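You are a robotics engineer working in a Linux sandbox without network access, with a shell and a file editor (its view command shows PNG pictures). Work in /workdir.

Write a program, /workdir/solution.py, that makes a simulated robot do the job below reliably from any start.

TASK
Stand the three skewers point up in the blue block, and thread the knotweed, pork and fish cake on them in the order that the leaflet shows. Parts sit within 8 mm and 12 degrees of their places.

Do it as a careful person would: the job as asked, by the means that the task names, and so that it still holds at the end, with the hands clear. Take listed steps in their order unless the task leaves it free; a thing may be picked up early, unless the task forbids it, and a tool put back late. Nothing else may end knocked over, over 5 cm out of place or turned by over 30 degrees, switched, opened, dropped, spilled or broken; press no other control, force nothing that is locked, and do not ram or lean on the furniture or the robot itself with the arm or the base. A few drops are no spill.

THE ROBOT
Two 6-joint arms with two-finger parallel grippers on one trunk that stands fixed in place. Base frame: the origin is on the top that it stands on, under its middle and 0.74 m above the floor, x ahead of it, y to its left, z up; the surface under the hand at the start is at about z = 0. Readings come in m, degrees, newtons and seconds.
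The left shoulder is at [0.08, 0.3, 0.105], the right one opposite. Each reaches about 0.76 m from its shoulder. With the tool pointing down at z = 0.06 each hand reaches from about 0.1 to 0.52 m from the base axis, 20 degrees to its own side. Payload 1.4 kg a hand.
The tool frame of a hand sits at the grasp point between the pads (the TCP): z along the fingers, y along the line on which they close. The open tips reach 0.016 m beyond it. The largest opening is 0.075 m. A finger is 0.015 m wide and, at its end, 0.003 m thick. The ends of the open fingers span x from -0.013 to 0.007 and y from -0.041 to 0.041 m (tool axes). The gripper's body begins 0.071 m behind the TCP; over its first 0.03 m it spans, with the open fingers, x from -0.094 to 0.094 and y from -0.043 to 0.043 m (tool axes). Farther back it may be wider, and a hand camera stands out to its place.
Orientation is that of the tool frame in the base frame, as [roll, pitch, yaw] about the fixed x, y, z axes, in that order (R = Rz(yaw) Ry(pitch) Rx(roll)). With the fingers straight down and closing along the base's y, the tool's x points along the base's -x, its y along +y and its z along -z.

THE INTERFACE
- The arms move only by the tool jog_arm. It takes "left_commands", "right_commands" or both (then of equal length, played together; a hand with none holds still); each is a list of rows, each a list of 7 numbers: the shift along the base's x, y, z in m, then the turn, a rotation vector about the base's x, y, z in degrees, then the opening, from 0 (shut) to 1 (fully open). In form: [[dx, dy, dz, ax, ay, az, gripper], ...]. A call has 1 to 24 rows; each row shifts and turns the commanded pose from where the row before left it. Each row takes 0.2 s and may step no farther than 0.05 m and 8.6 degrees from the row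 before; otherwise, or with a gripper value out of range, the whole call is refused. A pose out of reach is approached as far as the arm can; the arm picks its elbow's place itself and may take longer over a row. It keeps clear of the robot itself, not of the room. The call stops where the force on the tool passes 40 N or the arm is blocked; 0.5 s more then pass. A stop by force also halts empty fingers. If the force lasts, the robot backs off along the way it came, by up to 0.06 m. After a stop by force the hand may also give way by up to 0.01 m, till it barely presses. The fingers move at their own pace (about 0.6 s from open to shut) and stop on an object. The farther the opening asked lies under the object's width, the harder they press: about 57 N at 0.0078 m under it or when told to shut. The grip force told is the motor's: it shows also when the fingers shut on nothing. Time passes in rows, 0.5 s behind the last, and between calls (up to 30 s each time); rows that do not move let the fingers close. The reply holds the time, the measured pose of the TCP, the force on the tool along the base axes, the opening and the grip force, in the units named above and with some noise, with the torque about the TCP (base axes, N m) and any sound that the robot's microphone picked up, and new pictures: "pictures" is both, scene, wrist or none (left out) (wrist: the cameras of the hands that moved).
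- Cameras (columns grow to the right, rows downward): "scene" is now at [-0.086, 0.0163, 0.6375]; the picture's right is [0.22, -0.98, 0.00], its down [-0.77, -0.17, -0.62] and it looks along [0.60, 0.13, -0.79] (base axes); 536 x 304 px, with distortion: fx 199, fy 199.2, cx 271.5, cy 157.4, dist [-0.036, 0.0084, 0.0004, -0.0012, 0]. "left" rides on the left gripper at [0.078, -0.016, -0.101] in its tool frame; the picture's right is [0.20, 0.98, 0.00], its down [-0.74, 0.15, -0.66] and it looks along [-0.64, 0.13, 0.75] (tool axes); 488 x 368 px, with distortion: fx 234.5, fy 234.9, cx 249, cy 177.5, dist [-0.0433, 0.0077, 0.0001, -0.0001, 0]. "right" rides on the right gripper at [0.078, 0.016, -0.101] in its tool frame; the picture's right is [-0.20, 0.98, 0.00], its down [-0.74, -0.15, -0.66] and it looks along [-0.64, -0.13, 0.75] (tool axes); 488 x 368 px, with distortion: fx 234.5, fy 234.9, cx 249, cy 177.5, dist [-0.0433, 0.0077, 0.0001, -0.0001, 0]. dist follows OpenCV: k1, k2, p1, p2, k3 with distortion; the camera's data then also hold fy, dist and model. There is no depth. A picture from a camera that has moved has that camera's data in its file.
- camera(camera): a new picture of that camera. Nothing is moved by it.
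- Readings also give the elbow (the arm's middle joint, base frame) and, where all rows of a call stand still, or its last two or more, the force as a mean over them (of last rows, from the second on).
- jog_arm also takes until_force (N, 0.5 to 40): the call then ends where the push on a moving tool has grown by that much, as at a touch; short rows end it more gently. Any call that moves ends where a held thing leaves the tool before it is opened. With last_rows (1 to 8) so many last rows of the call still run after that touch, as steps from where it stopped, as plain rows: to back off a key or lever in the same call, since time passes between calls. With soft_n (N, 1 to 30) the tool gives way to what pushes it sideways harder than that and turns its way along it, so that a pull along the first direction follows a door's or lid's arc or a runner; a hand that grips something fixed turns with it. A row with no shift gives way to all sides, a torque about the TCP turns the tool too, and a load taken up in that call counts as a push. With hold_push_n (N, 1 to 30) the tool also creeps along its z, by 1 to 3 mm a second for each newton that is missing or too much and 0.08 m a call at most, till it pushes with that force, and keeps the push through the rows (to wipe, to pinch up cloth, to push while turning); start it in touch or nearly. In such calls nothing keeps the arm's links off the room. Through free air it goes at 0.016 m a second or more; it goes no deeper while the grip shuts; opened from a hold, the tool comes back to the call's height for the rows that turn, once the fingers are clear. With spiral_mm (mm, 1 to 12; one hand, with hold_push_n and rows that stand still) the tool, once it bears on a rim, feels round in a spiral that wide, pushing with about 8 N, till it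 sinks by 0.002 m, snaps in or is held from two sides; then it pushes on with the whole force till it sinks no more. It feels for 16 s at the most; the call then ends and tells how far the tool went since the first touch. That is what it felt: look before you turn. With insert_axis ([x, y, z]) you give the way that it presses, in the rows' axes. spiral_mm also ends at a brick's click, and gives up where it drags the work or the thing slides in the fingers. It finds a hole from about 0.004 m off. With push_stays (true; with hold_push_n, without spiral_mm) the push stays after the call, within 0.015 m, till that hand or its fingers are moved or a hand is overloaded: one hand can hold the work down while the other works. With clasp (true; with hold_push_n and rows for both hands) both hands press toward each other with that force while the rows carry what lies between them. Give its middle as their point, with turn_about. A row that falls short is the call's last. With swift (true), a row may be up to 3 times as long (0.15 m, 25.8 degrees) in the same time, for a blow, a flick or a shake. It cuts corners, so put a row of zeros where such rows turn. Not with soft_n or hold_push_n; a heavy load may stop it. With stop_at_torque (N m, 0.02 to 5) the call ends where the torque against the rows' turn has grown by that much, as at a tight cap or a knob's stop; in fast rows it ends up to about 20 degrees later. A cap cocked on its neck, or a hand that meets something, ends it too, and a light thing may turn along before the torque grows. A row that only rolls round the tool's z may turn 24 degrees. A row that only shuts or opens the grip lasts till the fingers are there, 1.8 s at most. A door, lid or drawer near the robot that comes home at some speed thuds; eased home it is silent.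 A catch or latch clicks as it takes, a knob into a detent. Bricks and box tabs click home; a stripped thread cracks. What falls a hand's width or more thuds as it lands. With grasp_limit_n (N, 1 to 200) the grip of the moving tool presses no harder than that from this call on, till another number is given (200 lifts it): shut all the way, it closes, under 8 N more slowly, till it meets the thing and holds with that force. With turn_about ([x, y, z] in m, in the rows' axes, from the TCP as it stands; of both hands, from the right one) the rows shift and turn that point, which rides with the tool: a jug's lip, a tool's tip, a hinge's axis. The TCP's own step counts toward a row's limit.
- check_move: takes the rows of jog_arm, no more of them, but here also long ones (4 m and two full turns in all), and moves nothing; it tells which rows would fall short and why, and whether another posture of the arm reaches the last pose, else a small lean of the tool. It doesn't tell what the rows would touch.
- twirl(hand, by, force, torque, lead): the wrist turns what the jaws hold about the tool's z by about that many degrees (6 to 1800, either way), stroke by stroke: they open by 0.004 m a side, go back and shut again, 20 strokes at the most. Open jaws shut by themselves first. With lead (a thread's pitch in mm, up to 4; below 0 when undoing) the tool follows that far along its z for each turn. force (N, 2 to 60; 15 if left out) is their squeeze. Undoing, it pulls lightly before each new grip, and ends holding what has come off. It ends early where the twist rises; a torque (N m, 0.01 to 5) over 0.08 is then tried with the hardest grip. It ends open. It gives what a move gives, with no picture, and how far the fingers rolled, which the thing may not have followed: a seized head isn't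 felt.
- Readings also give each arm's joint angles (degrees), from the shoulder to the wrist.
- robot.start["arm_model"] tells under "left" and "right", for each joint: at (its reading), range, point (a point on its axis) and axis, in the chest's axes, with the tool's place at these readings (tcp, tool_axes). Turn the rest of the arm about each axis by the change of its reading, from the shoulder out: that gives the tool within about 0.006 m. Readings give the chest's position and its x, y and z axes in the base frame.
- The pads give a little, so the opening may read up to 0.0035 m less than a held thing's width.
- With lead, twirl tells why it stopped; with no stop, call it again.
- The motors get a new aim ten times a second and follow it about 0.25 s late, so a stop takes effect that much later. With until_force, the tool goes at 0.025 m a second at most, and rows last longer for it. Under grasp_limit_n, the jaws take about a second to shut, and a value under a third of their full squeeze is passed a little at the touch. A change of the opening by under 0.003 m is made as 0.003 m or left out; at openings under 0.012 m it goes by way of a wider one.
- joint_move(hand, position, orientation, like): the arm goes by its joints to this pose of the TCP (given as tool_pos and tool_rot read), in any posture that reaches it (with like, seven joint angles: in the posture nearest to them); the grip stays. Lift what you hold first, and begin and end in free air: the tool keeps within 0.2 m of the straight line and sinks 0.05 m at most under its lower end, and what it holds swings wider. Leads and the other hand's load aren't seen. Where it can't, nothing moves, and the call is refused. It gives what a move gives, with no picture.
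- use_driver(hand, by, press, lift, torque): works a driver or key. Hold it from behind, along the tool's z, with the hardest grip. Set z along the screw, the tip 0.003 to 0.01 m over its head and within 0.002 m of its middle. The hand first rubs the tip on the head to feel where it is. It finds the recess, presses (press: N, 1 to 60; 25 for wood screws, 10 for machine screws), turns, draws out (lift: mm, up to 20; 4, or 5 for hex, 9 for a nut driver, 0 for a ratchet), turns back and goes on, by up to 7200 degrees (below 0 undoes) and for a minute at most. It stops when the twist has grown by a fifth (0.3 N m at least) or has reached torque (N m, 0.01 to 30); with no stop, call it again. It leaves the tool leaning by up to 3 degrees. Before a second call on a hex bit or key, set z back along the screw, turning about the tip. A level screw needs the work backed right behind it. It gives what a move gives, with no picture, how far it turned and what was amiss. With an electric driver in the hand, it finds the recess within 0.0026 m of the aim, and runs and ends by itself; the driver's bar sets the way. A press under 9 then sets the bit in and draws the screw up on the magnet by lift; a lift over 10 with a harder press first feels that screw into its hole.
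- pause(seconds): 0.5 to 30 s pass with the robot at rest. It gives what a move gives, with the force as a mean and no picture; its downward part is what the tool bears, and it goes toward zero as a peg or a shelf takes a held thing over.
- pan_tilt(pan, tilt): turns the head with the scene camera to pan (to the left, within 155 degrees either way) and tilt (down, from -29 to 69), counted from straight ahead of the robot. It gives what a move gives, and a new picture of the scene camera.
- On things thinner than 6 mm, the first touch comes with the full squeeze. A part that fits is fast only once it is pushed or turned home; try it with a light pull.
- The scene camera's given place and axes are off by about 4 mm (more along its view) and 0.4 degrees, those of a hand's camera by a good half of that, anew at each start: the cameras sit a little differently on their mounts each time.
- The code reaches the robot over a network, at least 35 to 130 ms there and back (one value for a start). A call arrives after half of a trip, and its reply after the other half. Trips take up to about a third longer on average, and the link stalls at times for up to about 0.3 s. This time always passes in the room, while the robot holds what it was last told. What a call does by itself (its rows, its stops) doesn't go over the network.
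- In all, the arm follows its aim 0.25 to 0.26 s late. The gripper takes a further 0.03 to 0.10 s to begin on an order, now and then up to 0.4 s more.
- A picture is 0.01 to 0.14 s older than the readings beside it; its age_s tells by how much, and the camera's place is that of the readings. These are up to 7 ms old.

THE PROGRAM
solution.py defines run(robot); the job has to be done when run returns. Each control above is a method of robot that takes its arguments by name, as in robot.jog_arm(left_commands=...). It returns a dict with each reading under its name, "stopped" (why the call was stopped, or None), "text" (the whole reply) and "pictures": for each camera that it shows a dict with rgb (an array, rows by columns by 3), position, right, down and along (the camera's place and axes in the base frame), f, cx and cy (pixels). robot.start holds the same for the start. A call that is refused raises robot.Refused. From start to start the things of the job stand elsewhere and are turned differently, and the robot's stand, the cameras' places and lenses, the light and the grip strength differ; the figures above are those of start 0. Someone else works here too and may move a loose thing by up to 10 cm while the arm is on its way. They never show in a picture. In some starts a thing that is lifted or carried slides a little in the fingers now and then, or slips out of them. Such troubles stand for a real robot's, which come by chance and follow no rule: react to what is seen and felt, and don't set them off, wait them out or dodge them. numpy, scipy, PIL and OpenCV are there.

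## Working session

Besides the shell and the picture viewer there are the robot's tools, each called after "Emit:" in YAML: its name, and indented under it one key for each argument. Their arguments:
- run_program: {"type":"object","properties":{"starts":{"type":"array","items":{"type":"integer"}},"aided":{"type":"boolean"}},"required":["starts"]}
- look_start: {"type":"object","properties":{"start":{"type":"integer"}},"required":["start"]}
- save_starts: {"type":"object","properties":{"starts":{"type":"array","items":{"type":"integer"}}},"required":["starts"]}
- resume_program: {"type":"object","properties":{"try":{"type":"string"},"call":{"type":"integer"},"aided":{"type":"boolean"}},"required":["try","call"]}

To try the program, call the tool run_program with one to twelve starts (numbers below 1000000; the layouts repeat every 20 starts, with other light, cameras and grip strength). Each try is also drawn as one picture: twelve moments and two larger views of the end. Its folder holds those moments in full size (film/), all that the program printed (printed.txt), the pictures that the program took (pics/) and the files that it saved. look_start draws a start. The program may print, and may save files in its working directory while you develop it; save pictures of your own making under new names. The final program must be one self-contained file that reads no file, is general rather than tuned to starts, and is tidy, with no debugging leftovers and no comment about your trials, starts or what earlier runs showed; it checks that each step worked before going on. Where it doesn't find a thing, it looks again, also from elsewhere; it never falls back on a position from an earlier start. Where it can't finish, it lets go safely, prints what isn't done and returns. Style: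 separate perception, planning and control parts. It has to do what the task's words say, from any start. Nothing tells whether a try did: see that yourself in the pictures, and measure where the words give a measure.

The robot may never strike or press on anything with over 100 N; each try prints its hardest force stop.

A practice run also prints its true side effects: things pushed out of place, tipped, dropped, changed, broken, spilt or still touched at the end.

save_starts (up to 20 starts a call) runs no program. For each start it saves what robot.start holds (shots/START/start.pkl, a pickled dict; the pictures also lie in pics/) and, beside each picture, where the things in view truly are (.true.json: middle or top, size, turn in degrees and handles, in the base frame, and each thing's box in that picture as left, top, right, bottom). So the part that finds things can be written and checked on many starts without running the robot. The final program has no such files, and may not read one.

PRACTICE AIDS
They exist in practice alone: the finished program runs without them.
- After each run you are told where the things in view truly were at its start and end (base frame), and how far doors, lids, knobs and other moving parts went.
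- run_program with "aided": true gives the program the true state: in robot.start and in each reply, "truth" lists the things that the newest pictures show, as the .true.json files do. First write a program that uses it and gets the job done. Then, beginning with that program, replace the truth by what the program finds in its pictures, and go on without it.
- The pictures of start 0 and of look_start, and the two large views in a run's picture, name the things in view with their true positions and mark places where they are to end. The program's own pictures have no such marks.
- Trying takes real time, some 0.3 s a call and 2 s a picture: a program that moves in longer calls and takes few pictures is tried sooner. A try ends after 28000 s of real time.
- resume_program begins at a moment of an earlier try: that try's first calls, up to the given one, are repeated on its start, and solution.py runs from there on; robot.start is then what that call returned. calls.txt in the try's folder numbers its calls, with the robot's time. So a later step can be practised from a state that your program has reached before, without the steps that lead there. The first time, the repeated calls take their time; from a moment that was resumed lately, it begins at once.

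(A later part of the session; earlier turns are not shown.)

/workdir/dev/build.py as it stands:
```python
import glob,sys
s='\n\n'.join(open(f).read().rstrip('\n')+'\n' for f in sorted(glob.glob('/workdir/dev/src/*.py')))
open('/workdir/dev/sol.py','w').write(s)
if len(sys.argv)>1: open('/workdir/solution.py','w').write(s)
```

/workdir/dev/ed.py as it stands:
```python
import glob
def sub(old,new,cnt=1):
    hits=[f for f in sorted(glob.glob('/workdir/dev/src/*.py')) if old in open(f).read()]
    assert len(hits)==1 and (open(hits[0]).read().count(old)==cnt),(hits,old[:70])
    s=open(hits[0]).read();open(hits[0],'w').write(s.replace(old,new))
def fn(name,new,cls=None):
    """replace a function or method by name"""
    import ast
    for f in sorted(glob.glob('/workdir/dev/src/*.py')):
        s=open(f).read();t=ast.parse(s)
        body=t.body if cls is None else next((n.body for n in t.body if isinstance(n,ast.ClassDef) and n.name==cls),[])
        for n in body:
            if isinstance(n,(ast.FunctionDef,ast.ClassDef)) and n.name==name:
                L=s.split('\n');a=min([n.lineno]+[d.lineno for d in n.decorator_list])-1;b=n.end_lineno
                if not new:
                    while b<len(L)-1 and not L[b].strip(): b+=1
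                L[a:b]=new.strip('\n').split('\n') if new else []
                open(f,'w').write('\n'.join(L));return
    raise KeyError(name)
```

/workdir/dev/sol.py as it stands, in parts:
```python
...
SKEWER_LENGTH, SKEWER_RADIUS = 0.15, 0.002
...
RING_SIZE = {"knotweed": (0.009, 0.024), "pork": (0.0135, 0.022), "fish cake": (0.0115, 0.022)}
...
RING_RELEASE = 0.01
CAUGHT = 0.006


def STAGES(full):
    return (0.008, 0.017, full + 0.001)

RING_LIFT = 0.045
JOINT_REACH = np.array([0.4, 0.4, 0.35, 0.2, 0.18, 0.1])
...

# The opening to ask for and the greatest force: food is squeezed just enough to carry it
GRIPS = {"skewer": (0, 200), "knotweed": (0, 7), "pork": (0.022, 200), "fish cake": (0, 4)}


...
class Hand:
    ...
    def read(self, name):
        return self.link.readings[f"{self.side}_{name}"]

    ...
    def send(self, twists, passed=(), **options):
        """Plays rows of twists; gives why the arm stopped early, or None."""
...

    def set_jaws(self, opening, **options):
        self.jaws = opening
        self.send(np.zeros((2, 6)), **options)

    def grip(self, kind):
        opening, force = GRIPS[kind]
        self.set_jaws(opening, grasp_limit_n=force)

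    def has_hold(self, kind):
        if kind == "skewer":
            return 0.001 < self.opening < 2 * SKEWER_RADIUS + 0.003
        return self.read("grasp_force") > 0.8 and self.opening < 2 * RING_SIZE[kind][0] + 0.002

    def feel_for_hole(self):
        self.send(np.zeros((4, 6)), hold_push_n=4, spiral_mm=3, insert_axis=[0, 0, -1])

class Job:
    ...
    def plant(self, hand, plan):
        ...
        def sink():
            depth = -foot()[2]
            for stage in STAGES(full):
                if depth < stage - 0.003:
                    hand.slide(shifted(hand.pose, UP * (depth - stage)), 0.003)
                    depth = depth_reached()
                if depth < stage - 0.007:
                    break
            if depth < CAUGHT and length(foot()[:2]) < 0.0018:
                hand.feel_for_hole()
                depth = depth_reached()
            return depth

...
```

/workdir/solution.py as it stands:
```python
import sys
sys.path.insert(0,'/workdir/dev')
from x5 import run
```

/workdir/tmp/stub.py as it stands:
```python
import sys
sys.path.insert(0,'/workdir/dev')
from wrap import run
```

```bash
cd /workdir; cat > tmp/e.py <<'E'
import sys;sys.path.insert(0,'dev')
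from ed import *
sub('''CAUGHT = 0.006


def STAGES(full):
    return (0.008, 0.017, full + 0.001)

RING_LIFT''','''RING_LIFT''')
sub("for stage in STAGES(full):","for stage in (0.008, 0.017, full + 0.001):")
sub('''# The opening to ask for and the greatest force: food is squeezed just enough to carry it
GRIPS = {"skewer": (0, 200), "knotweed": (0, 7), "pork": (0.022, 200), "fish cake": (0, 4)}
''','''# Firm things are held with a force. The soft pork is squeezed to a width, as little as will do.
FULL_FORCE = 200
GRIP_FORCES = {"skewer": FULL_FORCE, "knotweed": 7, "fish cake": 4}
PORK_WIDTHS = (0.0236, 0.0229, 0.0222, 0.0212)

# From this depth on, a skewer that is let go drops home by itself
CAUGHT = 0.006
''')
fn('set_jaws','''
    def set_jaws(self, opening, force=FULL_FORCE):
        self.jaws = opening
        self.send(np.zeros((2, 6)), grasp_limit_n=force)
''','Hand')
fn('grip','''
    def grip(self, kind):
        if kind in GRIP_FORCES:
            self.set_jaws(0, GRIP_FORCES[kind])
            return
        for width in PORK_WIDTHS:
            self.set_jaws(width + 0.007)
            self.set_jaws(width)
            if self.read("grasp_force") > 1.3:
                return
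''','Hand')
fn('has_hold','''
    def has_hold(self, kind):
        if kind == "skewer":
            return 0.001 < self.opening < 2 * SKEWER_RADIUS + 0.003
        width = 2 * RING_SIZE[kind][0]
        return self.read("grasp_force") > 0.5 and width / 2 < self.opening < width + 0.002
''','Hand')
E
python3 tmp/e.py && python3 dev/build.py && cp tmp/stub.py solution.py
```

```text
(no output)
```

Emit:
run_program:
  starts: [0,1,2,5,6,7,8,9]
  aided: true

```text
start 0: the program ran to its end; ended at 925 s after 551 calls; force stops 0; side effects: none; picture: runs/016_start0/film.png
truly, at the start (base frame, m): blue skewer block middle [0.259, -0.026, 0.02], turned 24.0 degrees; bamboo skewer middle [0.28, 0.093, 0.081], turned -90.0 degrees; bamboo skewer middle [0.33, 0.092, 0.081], turned -90.0 degrees; bamboo skewer middle [0.38, 0.092, 0.081], turned -90.0 degrees; pork roll middle [0.283, -0.243, 0.012], turned -85.0 degrees; knotweed ring middle [0.267, 0.317, 0.013], turned -81.0 degrees; pork roll middle [0.288, -0.295, 0.012], turned -85.0 degrees; knotweed ring middle [0.275, 0.266, 0.013], turned -81.0 degrees; knotweed ring middle [0.284, 0.215, 0.013], turned -81.0 degrees; fish cake ring middle [0.347, -0.238, 0.012], turned -85.0 degrees; knotweed ring middle [0.33, 0.328, 0.013], turned -81.0 degrees; pork roll middle [0.302, -0.363, 0.012], turned 35.0 degrees; fish cake ring middle [0.375, -0.295, 0.012], turned -177.0 degrees; knotweed ring middle [0.338, 0.276, 0.013], turned -81.0 degrees; fish cake ring middle [0.334, -0.303, 0.012], turned 174.0 degrees; knotweed ring middle [0.309, 0.249, 0.01], turned 167.0 degrees
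truly, at the end (base frame, m): blue skewer block middle [0.259, -0.026, 0.02], turned 24.0 degrees; bamboo skewer middle [0.204, -0.052, 0.084], turned -154.0 degrees; bamboo skewer middle [0.316, 0.0, 0.084], turned -158.0 degrees; bamboo skewer middle [0.26, -0.027, 0.084], turned -159.0 degrees; pork roll middle [0.316, -0.001, 0.097], turned -104.0 degrees; knotweed ring middle [0.204, -0.054, 0.12], turned 153.0 degrees; pork roll middle [0.319, -0.001, 0.051], turned -54.0 degrees; knotweed ring middle [0.26, -0.026, 0.098], turned -170.0 degrees; fish cake ring middle [0.202, -0.053, 0.097], turned -75.0 degrees; pork roll middle [0.26, -0.029, 0.121], turned 96.0 degrees; fish cake ring middle [0.26, -0.027, 0.075], turned -159.0 degrees; fish cake ring middle [0.202, -0.051, 0.051], turned -51.0 degrees; knotweed ring middle [0.315, -0.001, 0.12], turned 61.0 degrees; pork roll tray middle [0.319, -0.295, 0.009], turned -85.0 degrees; knotweed ring tray middle [0.307, 0.271, 0.009], turned -81.0 degrees; skewer holder middle [0.332, 0.092, 0.013], turned -90.0 degrees
[551] Done.
wall 1609 sim 1401 cpu 126 calls 551 pics 178

start 1: the program ran to its end; ended at 1003 s after 596 calls; force stops 0; side effects: none; picture: runs/016_start1/film.png
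truly, at the start (base frame, m): blue skewer block middle [0.354, 0.057, 0.02], turned -99.0 degrees; bamboo skewer middle [0.267, 0.207, 0.081], turned -91.0 degrees; bamboo skewer middle [0.317, 0.206, 0.081], turned -91.0 degrees; bamboo skewer middle [0.367, 0.206, 0.081], turned -91.0 degrees; pork roll middle [0.278, -0.148, 0.012], turned -90.0 degrees; pork roll middle [0.278, -0.2, 0.012], turned -90.0 degrees; knotweed ring middle [0.299, 0.395, 0.01], turned 70.0 degrees; knotweed ring middle [0.267, 0.361, 0.01], turned 87.0 degrees; fish cake ring middle [0.342, -0.148, 0.012], turned -90.0 degrees; knotweed ring middle [0.34, 0.429, 0.013], turned -96.0 degrees; pork roll middle [0.278, -0.252, 0.012], turned -90.0 degrees; fish cake ring middle [0.342, -0.2, 0.012], turned -90.0 degrees; knotweed ring middle [0.334, 0.377, 0.013], turned -96.0 degrees; fish cake ring middle [0.342, -0.252, 0.012], turned -90.0 degrees; knotweed ring middle [0.343, 0.328, 0.01], turned 67.0 degrees; skewer holder middle [0.319, 0.206, 0.013], turned -91.0 degrees
truly, at the end (base frame, m): blue skewer block middle [0.354, 0.057, 0.02], turned -99.0 degrees; bamboo skewer middle [0.344, -0.004, 0.084], turned -96.0 degrees; bamboo skewer middle [0.355, 0.058, 0.084], turned -96.0 degrees; bamboo skewer middle [0.362, 0.119, 0.084], turned -102.0 degrees; pork roll middle [0.364, 0.117, 0.051], turned -8.0 degrees; pork roll middle [0.361, 0.116, 0.097], turned -20.0 degrees; knotweed ring middle [0.361, 0.118, 0.12], turned 79.0 degrees; knotweed ring middle [0.355, 0.057, 0.098], turned 154.0 degrees; fish cake ring middle [0.345, -0.003, 0.051], turned -63.0 degrees; knotweed ring middle [0.344, -0.003, 0.074], turned 119.0 degrees; pork roll middle [0.355, 0.059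, 0.121], turned -108.0 degrees; fish cake ring middle [0.346, -0.002, 0.097], turned -92.0 degrees; fish cake ring middle [0.356, 0.058, 0.075], turned 36.0 degrees; knotweed ring middle [0.344, -0.006, 0.12], turned 108.0 degrees; knotweed ring tray middle [0.302, 0.381, 0.009], turned -96.0 degrees; pork roll tray middle [0.31, -0.2, 0.009], turned -90.0 degrees
[596] Done.
wall 1692 sim 1485 cpu 134 calls 596 pics 186

start 2: the program ran to its end; ended at 932 s after 585 calls; force stops 0; side effects: none; picture: runs/016_start2/film.png
truly, at the start (base frame, m): blue skewer block middle [0.291, -0.023, 0.02], turned -43.0 degrees; bamboo skewer middle [0.25, 0.149, 0.081], turned -99.0 degrees; bamboo skewer middle [0.299, 0.141, 0.081], turned -99.0 degrees; bamboo skewer middle [0.348, 0.133, 0.081], turned -99.0 degrees; pork roll middle [0.276, -0.199, 0.012], turned -85.0 degrees; knotweed ring middle [0.25, 0.37, 0.013], turned -69.0 degrees; pork roll middle [0.28, -0.251, 0.012], turned -85.0 degrees; knotweed ring middle [0.269, 0.321, 0.013], turned -69.0 degrees; knotweed ring middle [0.294, 0.288, 0.01], turned 28.0 degrees; fish cake ring middle [0.34, -0.194, 0.012], turned -85.0 degrees; knotweed ring middle [0.31, 0.393, 0.013], turned -69.0 degrees; pork roll middle [0.285, -0.303, 0.012], turned -85.0 degrees; fish cake ring middle [0.344, -0.245, 0.012], turned -85.0 degrees; knotweed ring middle [0.329, 0.345, 0.013], turned -69.0 degrees; fish cake ring middle [0.346, -0.309, 0.012], turned 90.0 degrees; knotweed ring middle [0.363, 0.296, 0.01], turned 81.0 degrees
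truly, at the end (base frame, m): blue skewer block middle [0.291, -0.023, 0.02], turned -43.0 degrees; bamboo skewer middle [0.291, -0.024, 0.084], turned -40.0 degrees; bamboo skewer middle [0.336, -0.066, 0.084], turned -38.0 degrees; pork roll middle [0.245, 0.019, 0.051], turned -46.0 degrees; knotweed ring middle [0.337, -0.065, 0.074], turned 162.0 degrees; pork roll middle [0.245, 0.019, 0.097], turned -8.0 degrees; knotweed ring middle [0.244, 0.018, 0.12], turned 109.0 degrees; fish cake ring middle [0.29, -0.024, 0.075], turned -54.0 degrees; pork roll middle [0.288, -0.024, 0.121], turned -11.0 degrees; fish cake ring middle [0.335, -0.067, 0.051], turned -70.0 degrees; fish cake ring middle [0.336, -0.068, 0.097], turned 170.0 degrees; knotweed ring middle [0.336, -0.066, 0.12], turned 64.0 degrees; knotweed ring tray middle [0.299, 0.333, 0.009], turned -69.0 degrees; pork roll tray middle [0.312, -0.248, 0.009], turned -85.0 degrees; skewer holder middle [0.302, 0.141, 0.013], turned -99.0 degrees; skewer leaflet middle [0.551, -0.035, 0.133], turned -95.0 degrees
/workdir/dev/wrap.py:32: RuntimeWarning: invalid value encountered in arccos
  def tl(T): return 'tilt %.0f az %.0f'%(np.degrees(np.arccos(-T[2,2])),np.degrees(heading(-T[:3,0])))
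[585] Done.
wall 1593 sim 1388 cpu 129 calls 585 pics 183

start 5: the program ran to its end; ended at 937 s after 563 calls; force stops 0; side effects: none; picture: runs/016_start5/film.png
truly, at the start (base frame, m): blue skewer block middle [0.268, -0.089, 0.02], turned 6.0 degrees; bamboo skewer middle [0.284, 0.03, 0.081], turned -88.0 degrees; bamboo skewer middle [0.334, 0.032, 0.081], turned -88.0 degrees; bamboo skewer middle [0.384, 0.034, 0.081], turned -88.0 degrees; pork roll middle [0.278, -0.298, 0.012], turned -90.0 degrees; knotweed ring middle [0.297, 0.27, 0.013], turned -95.0 degrees; pork roll middle [0.278, -0.35, 0.012], turned -90.0 degrees; knotweed ring middle [0.321, 0.224, 0.01], turned -59.0 degrees; knotweed ring middle [0.277, 0.162, 0.01], turned 34.0 degrees; fish cake ring middle [0.342, -0.298, 0.012], turned -90.0 degrees; knotweed ring middle [0.361, 0.264, 0.013], turned -95.0 degrees; pork roll middle [0.278, -0.402, 0.012], turned -90.0 degrees; fish cake ring middle [0.342, -0.35, 0.012], turned -90.0 degrees; knotweed ring middle [0.356, 0.212, 0.013], turned -95.0 degrees; fish cake ring middle [0.332, -0.4, 0.012], turned -177.0 degrees; knotweed ring middle [0.328, 0.157, 0.01], turned 85.0 degrees
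truly, at the end (base frame, m): blue skewer block middle [0.268, -0.089, 0.02], turned 6.0 degrees; bamboo skewer middle [0.268, -0.089, 0.084], turned 4.0 degrees; bamboo skewer middle [0.329, -0.08, 0.084], turned 6.0 degrees; pork roll middle [0.327, -0.08, 0.051], turned 9.0 degrees; pork roll middle [0.328, -0.08, 0.097], turned -36.0 degrees; knotweed ring middle [0.206, -0.096, 0.12], turned 89.0 degrees; fish cake ring middle [0.205, -0.096, 0.051], turned -88.0 degrees; pork roll middle [0.268, -0.089, 0.121], turned 78.0 degrees; fish cake ring middle [0.205, -0.095, 0.097], turned 13.0 degrees; fish cake ring middle [0.267, -0.089, 0.075], turned -101.0 degrees; knotweed ring middle [0.329, -0.08, 0.12], turned 159.0 degrees; pork roll tray middle [0.31, -0.35, 0.009], turned -90.0 degrees; knotweed ring tray middle [0.325, 0.215, 0.009], turned -95.0 degrees; skewer holder middle [0.336, 0.033, 0.013], turned -88.0 degrees; skewer leaflet middle [0.571, -0.126, 0.133], turned -99.0 degrees
[563] Done.
wall 1574 sim 1377 cpu 124 calls 563 pics 182

start 6: the program ran to its end; ended at 1007 s after 626 calls; force stops 0; side effects: none; picture: runs/016_start6/film.png
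truly, at the start (base frame, m): blue skewer block middle [0.316, -0.012, 0.02], turned 135.0 degrees; bamboo skewer middle [0.263, 0.13, 0.081], turned -91.0 degrees; bamboo skewer middle [0.313, 0.129, 0.081], turned -91.0 degrees; bamboo skewer middle [0.363, 0.128, 0.081], turned -91.0 degrees; pork roll middle [0.278, -0.198, 0.012], turned -90.0 degrees; knotweed ring middle [0.278, 0.367, 0.013], turned -90.0 degrees; pork roll middle [0.278, -0.25, 0.012], turned -90.0 degrees; knotweed ring middle [0.278, 0.315, 0.013], turned -90.0 degrees; knotweed ring middle [0.276, 0.282, 0.01], turned 108.0 degrees; fish cake ring middle [0.342, -0.198, 0.012], turned -90.0 degrees; knotweed ring middle [0.342, 0.367, 0.013], turned -90.0 degrees; pork roll middle [0.289, -0.315, 0.012], turned 88.0 degrees; fish cake ring middle [0.342, -0.25, 0.012], turned -90.0 degrees; knotweed ring middle [0.318, 0.304, 0.01], turned 138.0 degrees; fish cake ring middle [0.342, -0.302, 0.012], turned -90.0 degrees; knotweed ring middle [0.361, 0.319, 0.01], turned 69.0 degrees
truly, at the end (base frame, m): blue skewer block middle [0.316, -0.012, 0.02], turned 135.0 degrees; bamboo skewer middle [0.36, -0.057, 0.084], turned -44.0 degrees; bamboo skewer middle [0.317, -0.01, 0.084], turned 134.0 degrees; pork roll middle [0.316, -0.01, 0.121], turned -41.0 degrees; pork roll middle [0.272, 0.033, 0.097], turned -83.0 degrees; knotweed ring middle [0.315, -0.009, 0.052], turned 161.0 degrees; knotweed ring middle [0.271, 0.032, 0.12], turned 62.0 degrees; fish cake ring middle [0.359, -0.055, 0.051], turned -102.0 degrees; knotweed ring middle [0.357, -0.055, 0.074], turned 135.0 degrees; pork roll middle [0.272, 0.033, 0.051], turned -153.0 degrees; fish cake ring middle [0.318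, -0.011, 0.075], turned -54.0 degrees; fish cake ring middle [0.359, -0.057, 0.097], turned 13.0 degrees; knotweed ring middle [0.36, -0.056, 0.12], turned 51.0 degrees; knotweed ring tray middle [0.31, 0.315, 0.009], turned -90.0 degrees; pork roll tray middle [0.31, -0.25, 0.009], turned -90.0 degrees; skewer holder middle [0.314, 0.13, 0.013], turned -91.0 degrees
[626] Done.
wall 1705 sim 1490 cpu 138 calls 626 pics 196

start 7: the program ran to its end; ended at 966 s after 573 calls; force stops 0; side effects: none; picture: runs/016_start7/film.png
truly, at the start (base frame, m): blue skewer block middle [0.226, -0.049, 0.02], turned 112.0 degrees; bamboo skewer middle [0.231, 0.1, 0.081], turned -89.0 degrees; bamboo skewer middle [0.281, 0.101, 0.081], turned -89.0 degrees; bamboo skewer middle [0.331, 0.102, 0.081], turned -89.0 degrees; pork roll middle [0.228, -0.248, 0.012], turned -90.0 degrees; knotweed ring middle [0.228, 0.317, 0.013], turned -90.0 degrees; pork roll middle [0.228, -0.3, 0.012], turned -90.0 degrees; knotweed ring middle [0.255, 0.257, 0.01], turned -10.0 degrees; knotweed ring middle [0.228, 0.213, 0.013], turned -90.0 degrees; fish cake ring middle [0.292, -0.248, 0.012], turned -90.0 degrees; knotweed ring middle [0.292, 0.317, 0.013], turned -90.0 degrees; pork roll middle [0.228, -0.352, 0.012], turned -90.0 degrees; fish cake ring middle [0.292, -0.3, 0.012], turned -90.0 degrees; knotweed ring middle [0.292, 0.265, 0.013], turned -90.0 degrees; fish cake ring middle [0.292, -0.352, 0.012], turned -90.0 degrees; knotweed ring middle [0.292, 0.213, 0.013], turned -90.0 degrees
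truly, at the end (base frame, m): blue skewer block middle [0.226, -0.049, 0.02], turned 112.0 degrees; bamboo skewer middle [0.249, -0.108, 0.084], turned -69.0 degrees; bamboo skewer middle [0.226, -0.049, 0.084], turned -63.0 degrees; pork roll middle [0.204, 0.008, 0.051], turned -26.0 degrees; pork roll middle [0.204, 0.009, 0.097], turned -66.0 degrees; knotweed ring middle [0.247, -0.108, 0.12], turned 39.0 degrees; fish cake ring middle [0.248, -0.107, 0.051], turned -32.0 degrees; knotweed ring middle [0.203, 0.008, 0.12], turned 139.0 degrees; pork roll middle [0.226, -0.049, 0.121], turned 36.0 degrees; fish cake ring middle [0.224, -0.049, 0.075], turned 10.0 degrees; fish cake ring middle [0.248, -0.11, 0.097], turned 15.0 degrees; pork roll tray middle [0.26, -0.3, 0.009], turned -90.0 degrees; knotweed ring tray middle [0.26, 0.265, 0.009], turned -90.0 degrees; skewer holder middle [0.282, 0.1, 0.013], turned -89.0 degrees; skewer leaflet middle [0.53, -0.028, 0.133], turned -95.0 degrees
[154] Setback: the right arm does not get to its goal.
[573] Done.
wall 1631 sim 1400 cpu 148 calls 573 pics 183

start 8: the program ran to its end; ended at 985 s after 582 calls; force stops 0; side effects: none; picture: runs/016_start8/film.png
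truly, at the start (base frame, m): blue skewer block middle [0.333, -0.045, 0.02], turned -37.0 degrees; bamboo skewer middle [0.295, 0.099, 0.081], turned -91.0 degrees; bamboo skewer middle [0.345, 0.098, 0.081], turned -91.0 degrees; bamboo skewer middle [0.395, 0.097, 0.081], turned -91.0 degrees; pork roll middle [0.278, -0.248, 0.012], turned -90.0 degrees; knotweed ring middle [0.278, 0.317, 0.013], turned -90.0 degrees; pork roll middle [0.278, -0.3, 0.012], turned -90.0 degrees; knotweed ring middle [0.28, 0.279, 0.01], turned 71.0 degrees; knotweed ring middle [0.302, 0.232, 0.01], turned 58.0 degrees; fish cake ring middle [0.342, -0.248, 0.012], turned -90.0 degrees; knotweed ring middle [0.342, 0.317, 0.013], turned -90.0 degrees; pork roll middle [0.278, -0.352, 0.012], turned -90.0 degrees; fish cake ring middle [0.342, -0.3, 0.012], turned -90.0 degrees; knotweed ring middle [0.357, 0.272, 0.01], turned -22.0 degrees; fish cake ring middle [0.367, -0.343, 0.012], turned 176.0 degrees; knotweed ring middle [0.342, 0.213, 0.013], turned -90.0 degrees
truly, at the end (base frame, m): blue skewer block middle [0.333, -0.045, 0.02], turned -37.0 degrees; bamboo skewer middle [0.333, -0.045, 0.084], turned -33.0 degrees; bamboo skewer middle [0.382, -0.083, 0.084], turned -32.0 degrees; pork roll middle [0.283, -0.006, 0.051], turned -85.0 degrees; knotweed ring middle [0.331, -0.047, 0.098], turned 163.0 degrees; pork roll middle [0.282, -0.008, 0.097], turned 4.0 degrees; knotweed ring middle [0.281, -0.007, 0.12], turned 50.0 degrees; knotweed ring middle [0.379, -0.083, 0.074], turned 96.0 degrees; fish cake ring middle [0.38, -0.083, 0.051], turned -96.0 degrees; pork roll middle [0.333, -0.043, 0.121], turned 43.0 degrees; fish cake ring middle [0.333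, -0.045, 0.075], turned -19.0 degrees; knotweed ring middle [0.381, -0.082, 0.12], turned 60.0 degrees; fish cake ring middle [0.381, -0.082, 0.097], turned -129.0 degrees; knotweed ring middle [0.331, -0.047, 0.052], turned -120.0 degrees; pork roll tray middle [0.31, -0.3, 0.009], turned -90.0 degrees; knotweed ring tray middle [0.31, 0.265, 0.009], turned -90.0 degrees
[582] Done.
wall 1659 sim 1452 cpu 128 calls 582 pics 182

start 9: the program ran to its end; ended at 1336 s after 790 calls; force stops 0; side effects: none; picture: runs/016_start9/film.png
truly, at the start (base frame, m): blue skewer block middle [0.207, -0.006, 0.02], turned -137.0 degrees; bamboo skewer middle [0.199, 0.135, 0.081], turned -86.0 degrees; bamboo skewer middle [0.249, 0.139, 0.081], turned -86.0 degrees; bamboo skewer middle [0.299, 0.143, 0.081], turned -86.0 degrees; pork roll middle [0.228, -0.198, 0.012], turned -90.0 degrees; knotweed ring middle [0.228, 0.367, 0.013], turned -90.0 degrees; pork roll middle [0.228, -0.25, 0.012], turned -90.0 degrees; knotweed ring middle [0.228, 0.315, 0.013], turned -90.0 degrees; knotweed ring middle [0.228, 0.263, 0.013], turned -90.0 degrees; fish cake ring middle [0.292, -0.198, 0.012], turned -90.0 degrees; knotweed ring middle [0.292, 0.367, 0.013], turned -90.0 degrees; pork roll middle [0.23, -0.312, 0.012], turned -102.0 degrees; fish cake ring middle [0.276, -0.257, 0.012], turned 17.0 degrees; knotweed ring middle [0.292, 0.315, 0.013], turned -90.0 degrees; fish cake ring middle [0.292, -0.302, 0.012], turned -90.0 degrees; knotweed ring middle [0.27, 0.282, 0.01], turned 144.0 degrees
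truly, at the end (base frame, m): blue skewer block middle [0.207, -0.006, 0.02], turned -137.0 degrees; bamboo skewer middle [0.207, -0.006, 0.084], turned -133.0 degrees; bamboo skewer middle [0.162, -0.048, 0.084], turned -142.0 degrees; bamboo skewer middle [0.253, 0.036, 0.084], turned -143.0 degrees; pork roll middle [0.254, 0.036, 0.051], turned -98.0 degrees; knotweed ring middle [0.207, -0.004, 0.098], turned 138.0 degrees; pork roll middle [0.253, 0.036, 0.097], turned -5.0 degrees; knotweed ring middle [0.252, 0.038, 0.074], turned 146.0 degrees; fish cake ring middle [0.162, -0.05, 0.051], turned -55.0 degrees; knotweed ring middle [0.162, -0.047, 0.12], turned 148.0 degrees; pork roll middle [0.207, -0.006, 0.121], turned 40.0 degrees; fish cake ring middle [0.204, -0.005, 0.075], turned 86.0 degrees; knotweed ring middle [0.16, -0.047, 0.074], turned -178.0 degrees; fish cake ring middle [0.161, -0.048, 0.097], turned 41.0 degrees; knotweed ring middle [0.252, 0.039, 0.12], turned 60.0 degrees; knotweed ring tray middle [0.26, 0.315, 0.009], turned -90.0 degrees
[276] Setback: the skewer does not go into its slot.
[790] Done.
wall 2456 sim 2173 cpu 204 calls 790 pics 277
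```

View /workdir/runs/016_start5/film.png

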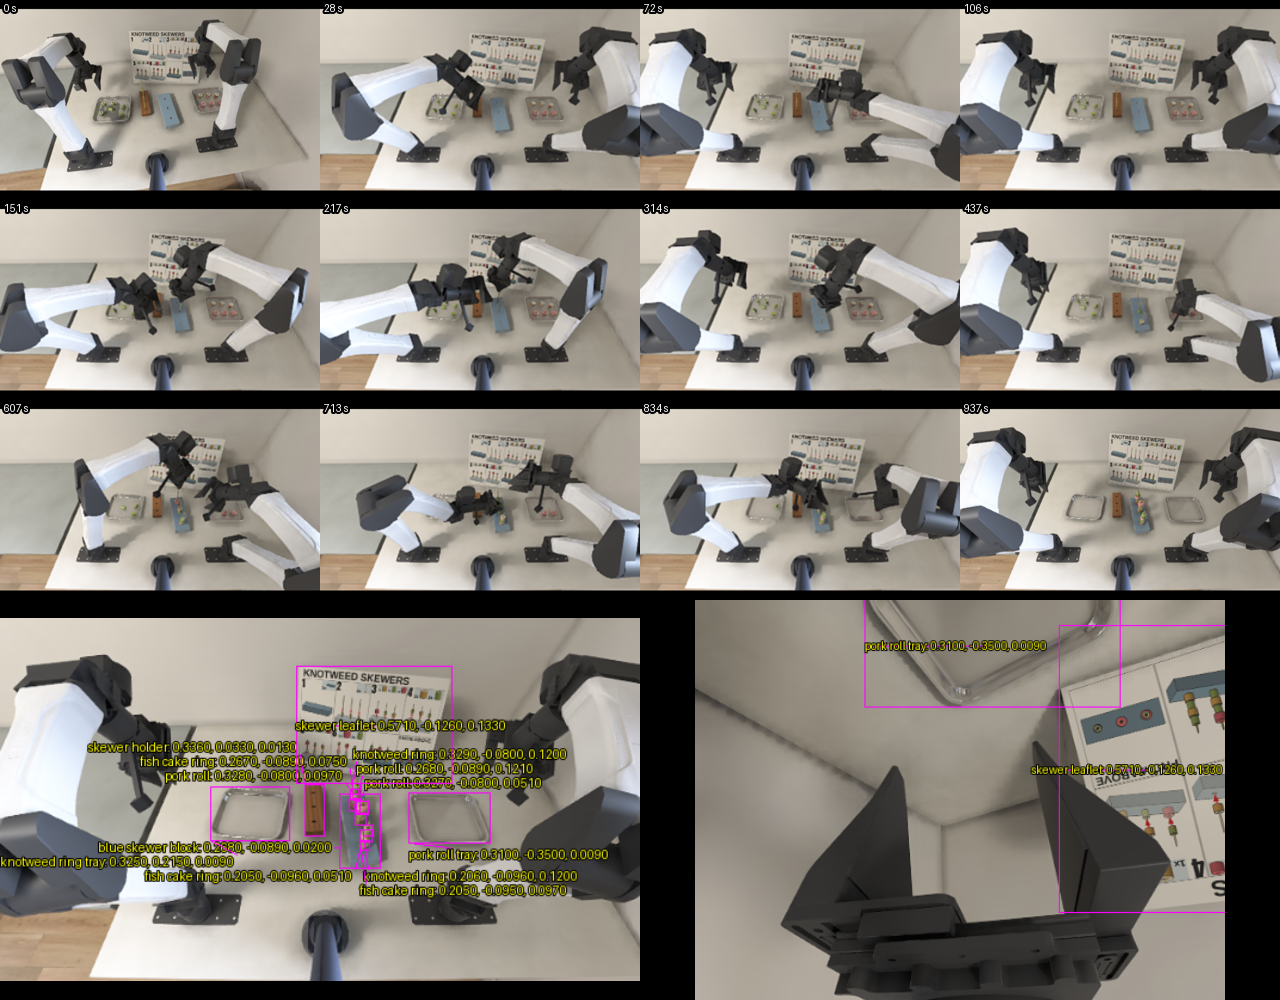

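```bash
cd /workdir; sed -n '/\[2[0-9][0-9]\]/p;/\[1[5-9][0-9]\]/p' runs/016_start9/notes.txt | cut -c1-180 | head -120
```

```text
[150]   held skewer m 0.50 tool [ 20.1  -1.6 106.8] ang -13.2 block [-0.9 -2.  39.1] lean [1.2 2.2] spin 1.3 F [-0.6, -0.6, 6.5] op 0.0027 60.4
[154]   held skewer m 0.54 tool [ 21.7  -1.1 108. ] ang -14.2 block [ 2.3  3.8 47.6] lean [-1.1 -1.7] spin -0.3 F [-0.2, -1.2, -1.9] op 0.0027 59.6
[160]   held skewer m 0.54 tool [ 21.5  -1.2 106.4] ang -14.5 block [ 0.1 -0.2 50.1] lean [-0.  -0.3] spin 0.8 F [0.2, -0.6, 0.6] op 0.0027 59.8
[166]   held skewer m 0.55 tool [ 22.   -0.8 106.7] ang -14.6 block [ 0.2 -0.2 44.4] lean [-0.3  0.1] spin -0.7 F [0.3, 0.1, -0.1] op 0.0027 59.9
[169]   held skewer m 0.51 tool [ 20.6  -1.2 107.2] ang -13.5 block [-0.7 -0.1 38.9] lean [1.  1.2] spin -0.2 F [1.6, -1.0, 5.0] op 0.0027 59.9
[172]   held skewer m 0.52 tool [ 21.9  -0.7 105.7] ang -14.8 block [ 0.5  0.2 39.3] lean [0.1 1.8] spin -0.4 F [-0.2, 0.6, 12.6] op 0.0027 59.5
[172]   SPIRAL
[175]   held skewer m 0.53 tool [ 21.2  -1.1 107.3] ang -14.5 block [-0.5 -1.5 38.4] lean [1.1 2.4] spin -1.0 F [-0.6, -0.1, 7.3] op 0.0027 59.7
[180]   held skewer m 0.54 tool [ 22.1  -0.8 107.8] ang -14.7 block [ 1.6  0.9 51.1] lean [-0.3 -0.2] spin -0.0 F [0.8, 0.1, -1.1] op 0.0027 59.5
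[186]   held skewer m 0.52 tool [ 21.7  -1.  108.1] ang -14.2 block [-2.4 -0.5 48.2] lean [0.8 0.5] spin -0.3 F [-0.5, -0.8, 0.6] op 0.0027 60.4
[192]   held skewer m 0.54 tool [ 21.9  -1.3 106.9] ang -14.4 block [-0.2  0.3 44.4] lean [-0.1 -0.4] spin 0.1 F [0.6, -1.7, -0.3] op 0.0027 60.0
[195]   held skewer m 0.51 tool [ 21.3  -0.6 107.3] ang -14.3 block [ 0.3  0.4 38.7] lean [-0.1  0.6] spin -0.9 F [0.9, 0.0, 4.9] op 0.0027 60.3
[198]   held skewer m 0.53 tool [ 22.1  -1.  106.2] ang -14.8 block [ 0.7  0.6 38.9] lean [0.1 1.8] spin 0.2 F [-2.4, 2.5, 10.0] op 0.0027 60.0
[198]   SPIRAL
[201]   held skewer m 0.53 tool [ 21.1  -1.2 105.5] ang -14.7 block [ 0.3 -0.4 40.3] lean [0.8 2.2] spin -0.2 F [-1.1, 0.1, 8.1] op 0.0027 60.1
[206]   held skewer m 0.55 tool [ 23.   -0.9 107.5] ang -15.4 block [ 2.  -0.1 51.9] lean [-1.  -0.4] spin 0.6 F [0.2, -0.5, -0.3] op 0.0027 59.8
[212]   held skewer m 0.55 tool [ 21.7  -0.8 107. ] ang -14.5 block [ 0.3 -1.6 49.2] lean [0.5 0.9] spin -0.1 F [-0.9, -0.2, 0.8] op 0.0027 60.1
[218]   held skewer m 0.52 tool [ 21.8  -0.6 107.1] ang -14.3 block [ 0.1  0.6 43.5] lean [ 0.2 -0.1] spin -0.8 F [1.0, -2.4, 1.5] op 0.0027 59.8
[221]   held skewer m 0.51 tool [ 21.8  -0.4 108.7] ang -14.3 block [ 0.3  0.3 37.3] lean [0.  0.8] spin -0.8 F [0.7, -1.7, 5.6] op 0.0027 60.0
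[224]   held skewer m 0.53 tool [ 22.2  -0.7 105.9] ang -14.8 block [ 0.5  0.8 39.1] lean [0.2 1.5] spin -0.6 F [-0.1, 0.6, 12.9] op 0.0027 60.4
[224]   SPIRAL
[227]   held skewer m 0.51 tool [ 21.3  -1.3 107.3] ang -14.5 block [-0.3 -1.  38.7] lean [1.1 2.3] spin -0.1 F [0.7, 0.2, 7.4] op 0.0027 59.9
[231]   held skewer m 0.55 tool [ 22.6  -0.6 106.4] ang -15.1 block [ 3.5  3.6 48.9] lean [-1.3 -1.3] spin 1.3 F [0.3, -0.1, 0.2] op 0.0027 59.9
[237]   held skewer m 0.52 tool [ 22.4  -0.6 107.7] ang -14.8 block [-0.7 -0.6 47.2] lean [0.5 0.2] spin -0.4 F [0.1, -0.6, 0.5] op 0.0027 60.3
[241]   held skewer m 0.53 tool [ 22.9  -0.8 106.8] ang -15.2 block [ 0.3  0.5 45.1] lean [ 0.1 -0.4] spin 0.3 F [0.1, -1.5, 0.9] op 0.0027 60.1
[244]   held skewer m 0.51 tool [ 22.1  -0.6 107.5] ang -14.3 block [ 0.   0.  38.3] lean [0.6 0.5] spin -0.5 F [0.8, -0.4, 5.0] op 0.0027 59.7
[247]   held skewer m 0.48 tool [ 22.4  -0.6 106.7] ang -14.4 block [-0.4 -0.1 38.5] lean [1.1 1.6] spin 1.3 F [0.3, 0.7, 12.3] op 0.0027 59.8
[247]   SPIRAL
[250]   held skewer m 0.52 tool [ 21.9  -1.1 107.4] ang -14.8 block [-0.3 -1.8 38.3] lean [1.5 2.4] spin -0.6 F [-1.2, 2.2, 7.5] op 0.0027 59.8
[254]   held skewer m 0.52 tool [ 22.8  -0.9 107.5] ang -14.9 block [ 4.8  4.4 47.5] lean [-0.9 -1.5] spin -0.7 F [0.1, 0.6, -1.6] op 0.0027 59.6
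[260]   held skewer m 0.53 tool [ 23.2  -0.6 106.9] ang -15.1 block [ 0.2  1.  46.5] lean [-0.4 -0.2] spin -0.4 F [0.7, -1.3, 1.0] op 0.0027 60.3
[265]   held skewer m 0.52 tool [ 23.4  -0.9 107.1] ang -15.3 block [-0.2  0.4 43.6] lean [-0.2 -0.3] spin 0.6 F [0.0, -1.7, -0.1] op 0.0027 60.1
[268]   held skewer m 0.50 tool [ 23.3  -0.6 107.2] ang -15.0 block [ 0.1 -0.1 38.4] lean [0.1 0.6] spin 0.0 F [1.1, -0.6, 4.3] op 0.0027 60.0
[271]   held skewer m 0.50 tool [ 23.4  -1.  107.2] ang -15.1 block [-0.1 -0.2 37.9] lean [0.6 1.9] spin -0.3 F [0.1, -0.1, 11.7] op 0.0027 59.8
[271]   SPIRAL
[274]   held skewer m 0.52 tool [ 22.7  -1.3 107.6] ang -14.9 block [-1.  -1.9 38. ] lean [1.3 2.5] spin 0.1 F [-1.0, -1.4, 7.6] op 0.0027 59.3
[276] PRINT Setback: the skewer does not go into its slot.
[276] TAKE STOCK
[282]   watcher [249.6 -48.5  74.3] tilt 48 az -81 dist 191 worker tilt 15 az -88 down to 119
[284]   held skewer m 0.56 tool [ 25.4  -0.9 104.7] ang -17.6 block [-57.4   0.1  64.7] lean [-2.2 -2.2] spin -0.9 F [0.1, -0.6, 0.4] op 0.0027 60.5
[290]   held skewer m 0.56 tool [ 25.6  -1.7 104.6] ang -17.7 block [-64.    1.7  50.2] lean [ 0.4 -0.1] spin -0.0 F [-0.5, -0.5, 0.7] op 0.0027 59.9
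[296]   held skewer m 0.52 tool [ 26.   -1.3 105. ] ang -17.6 block [-60.6   1.1  44.2] lean [-0.1  0.2] spin 0.1 F [0.2, 0.5, -0.7] op 0.0027 59.7
```

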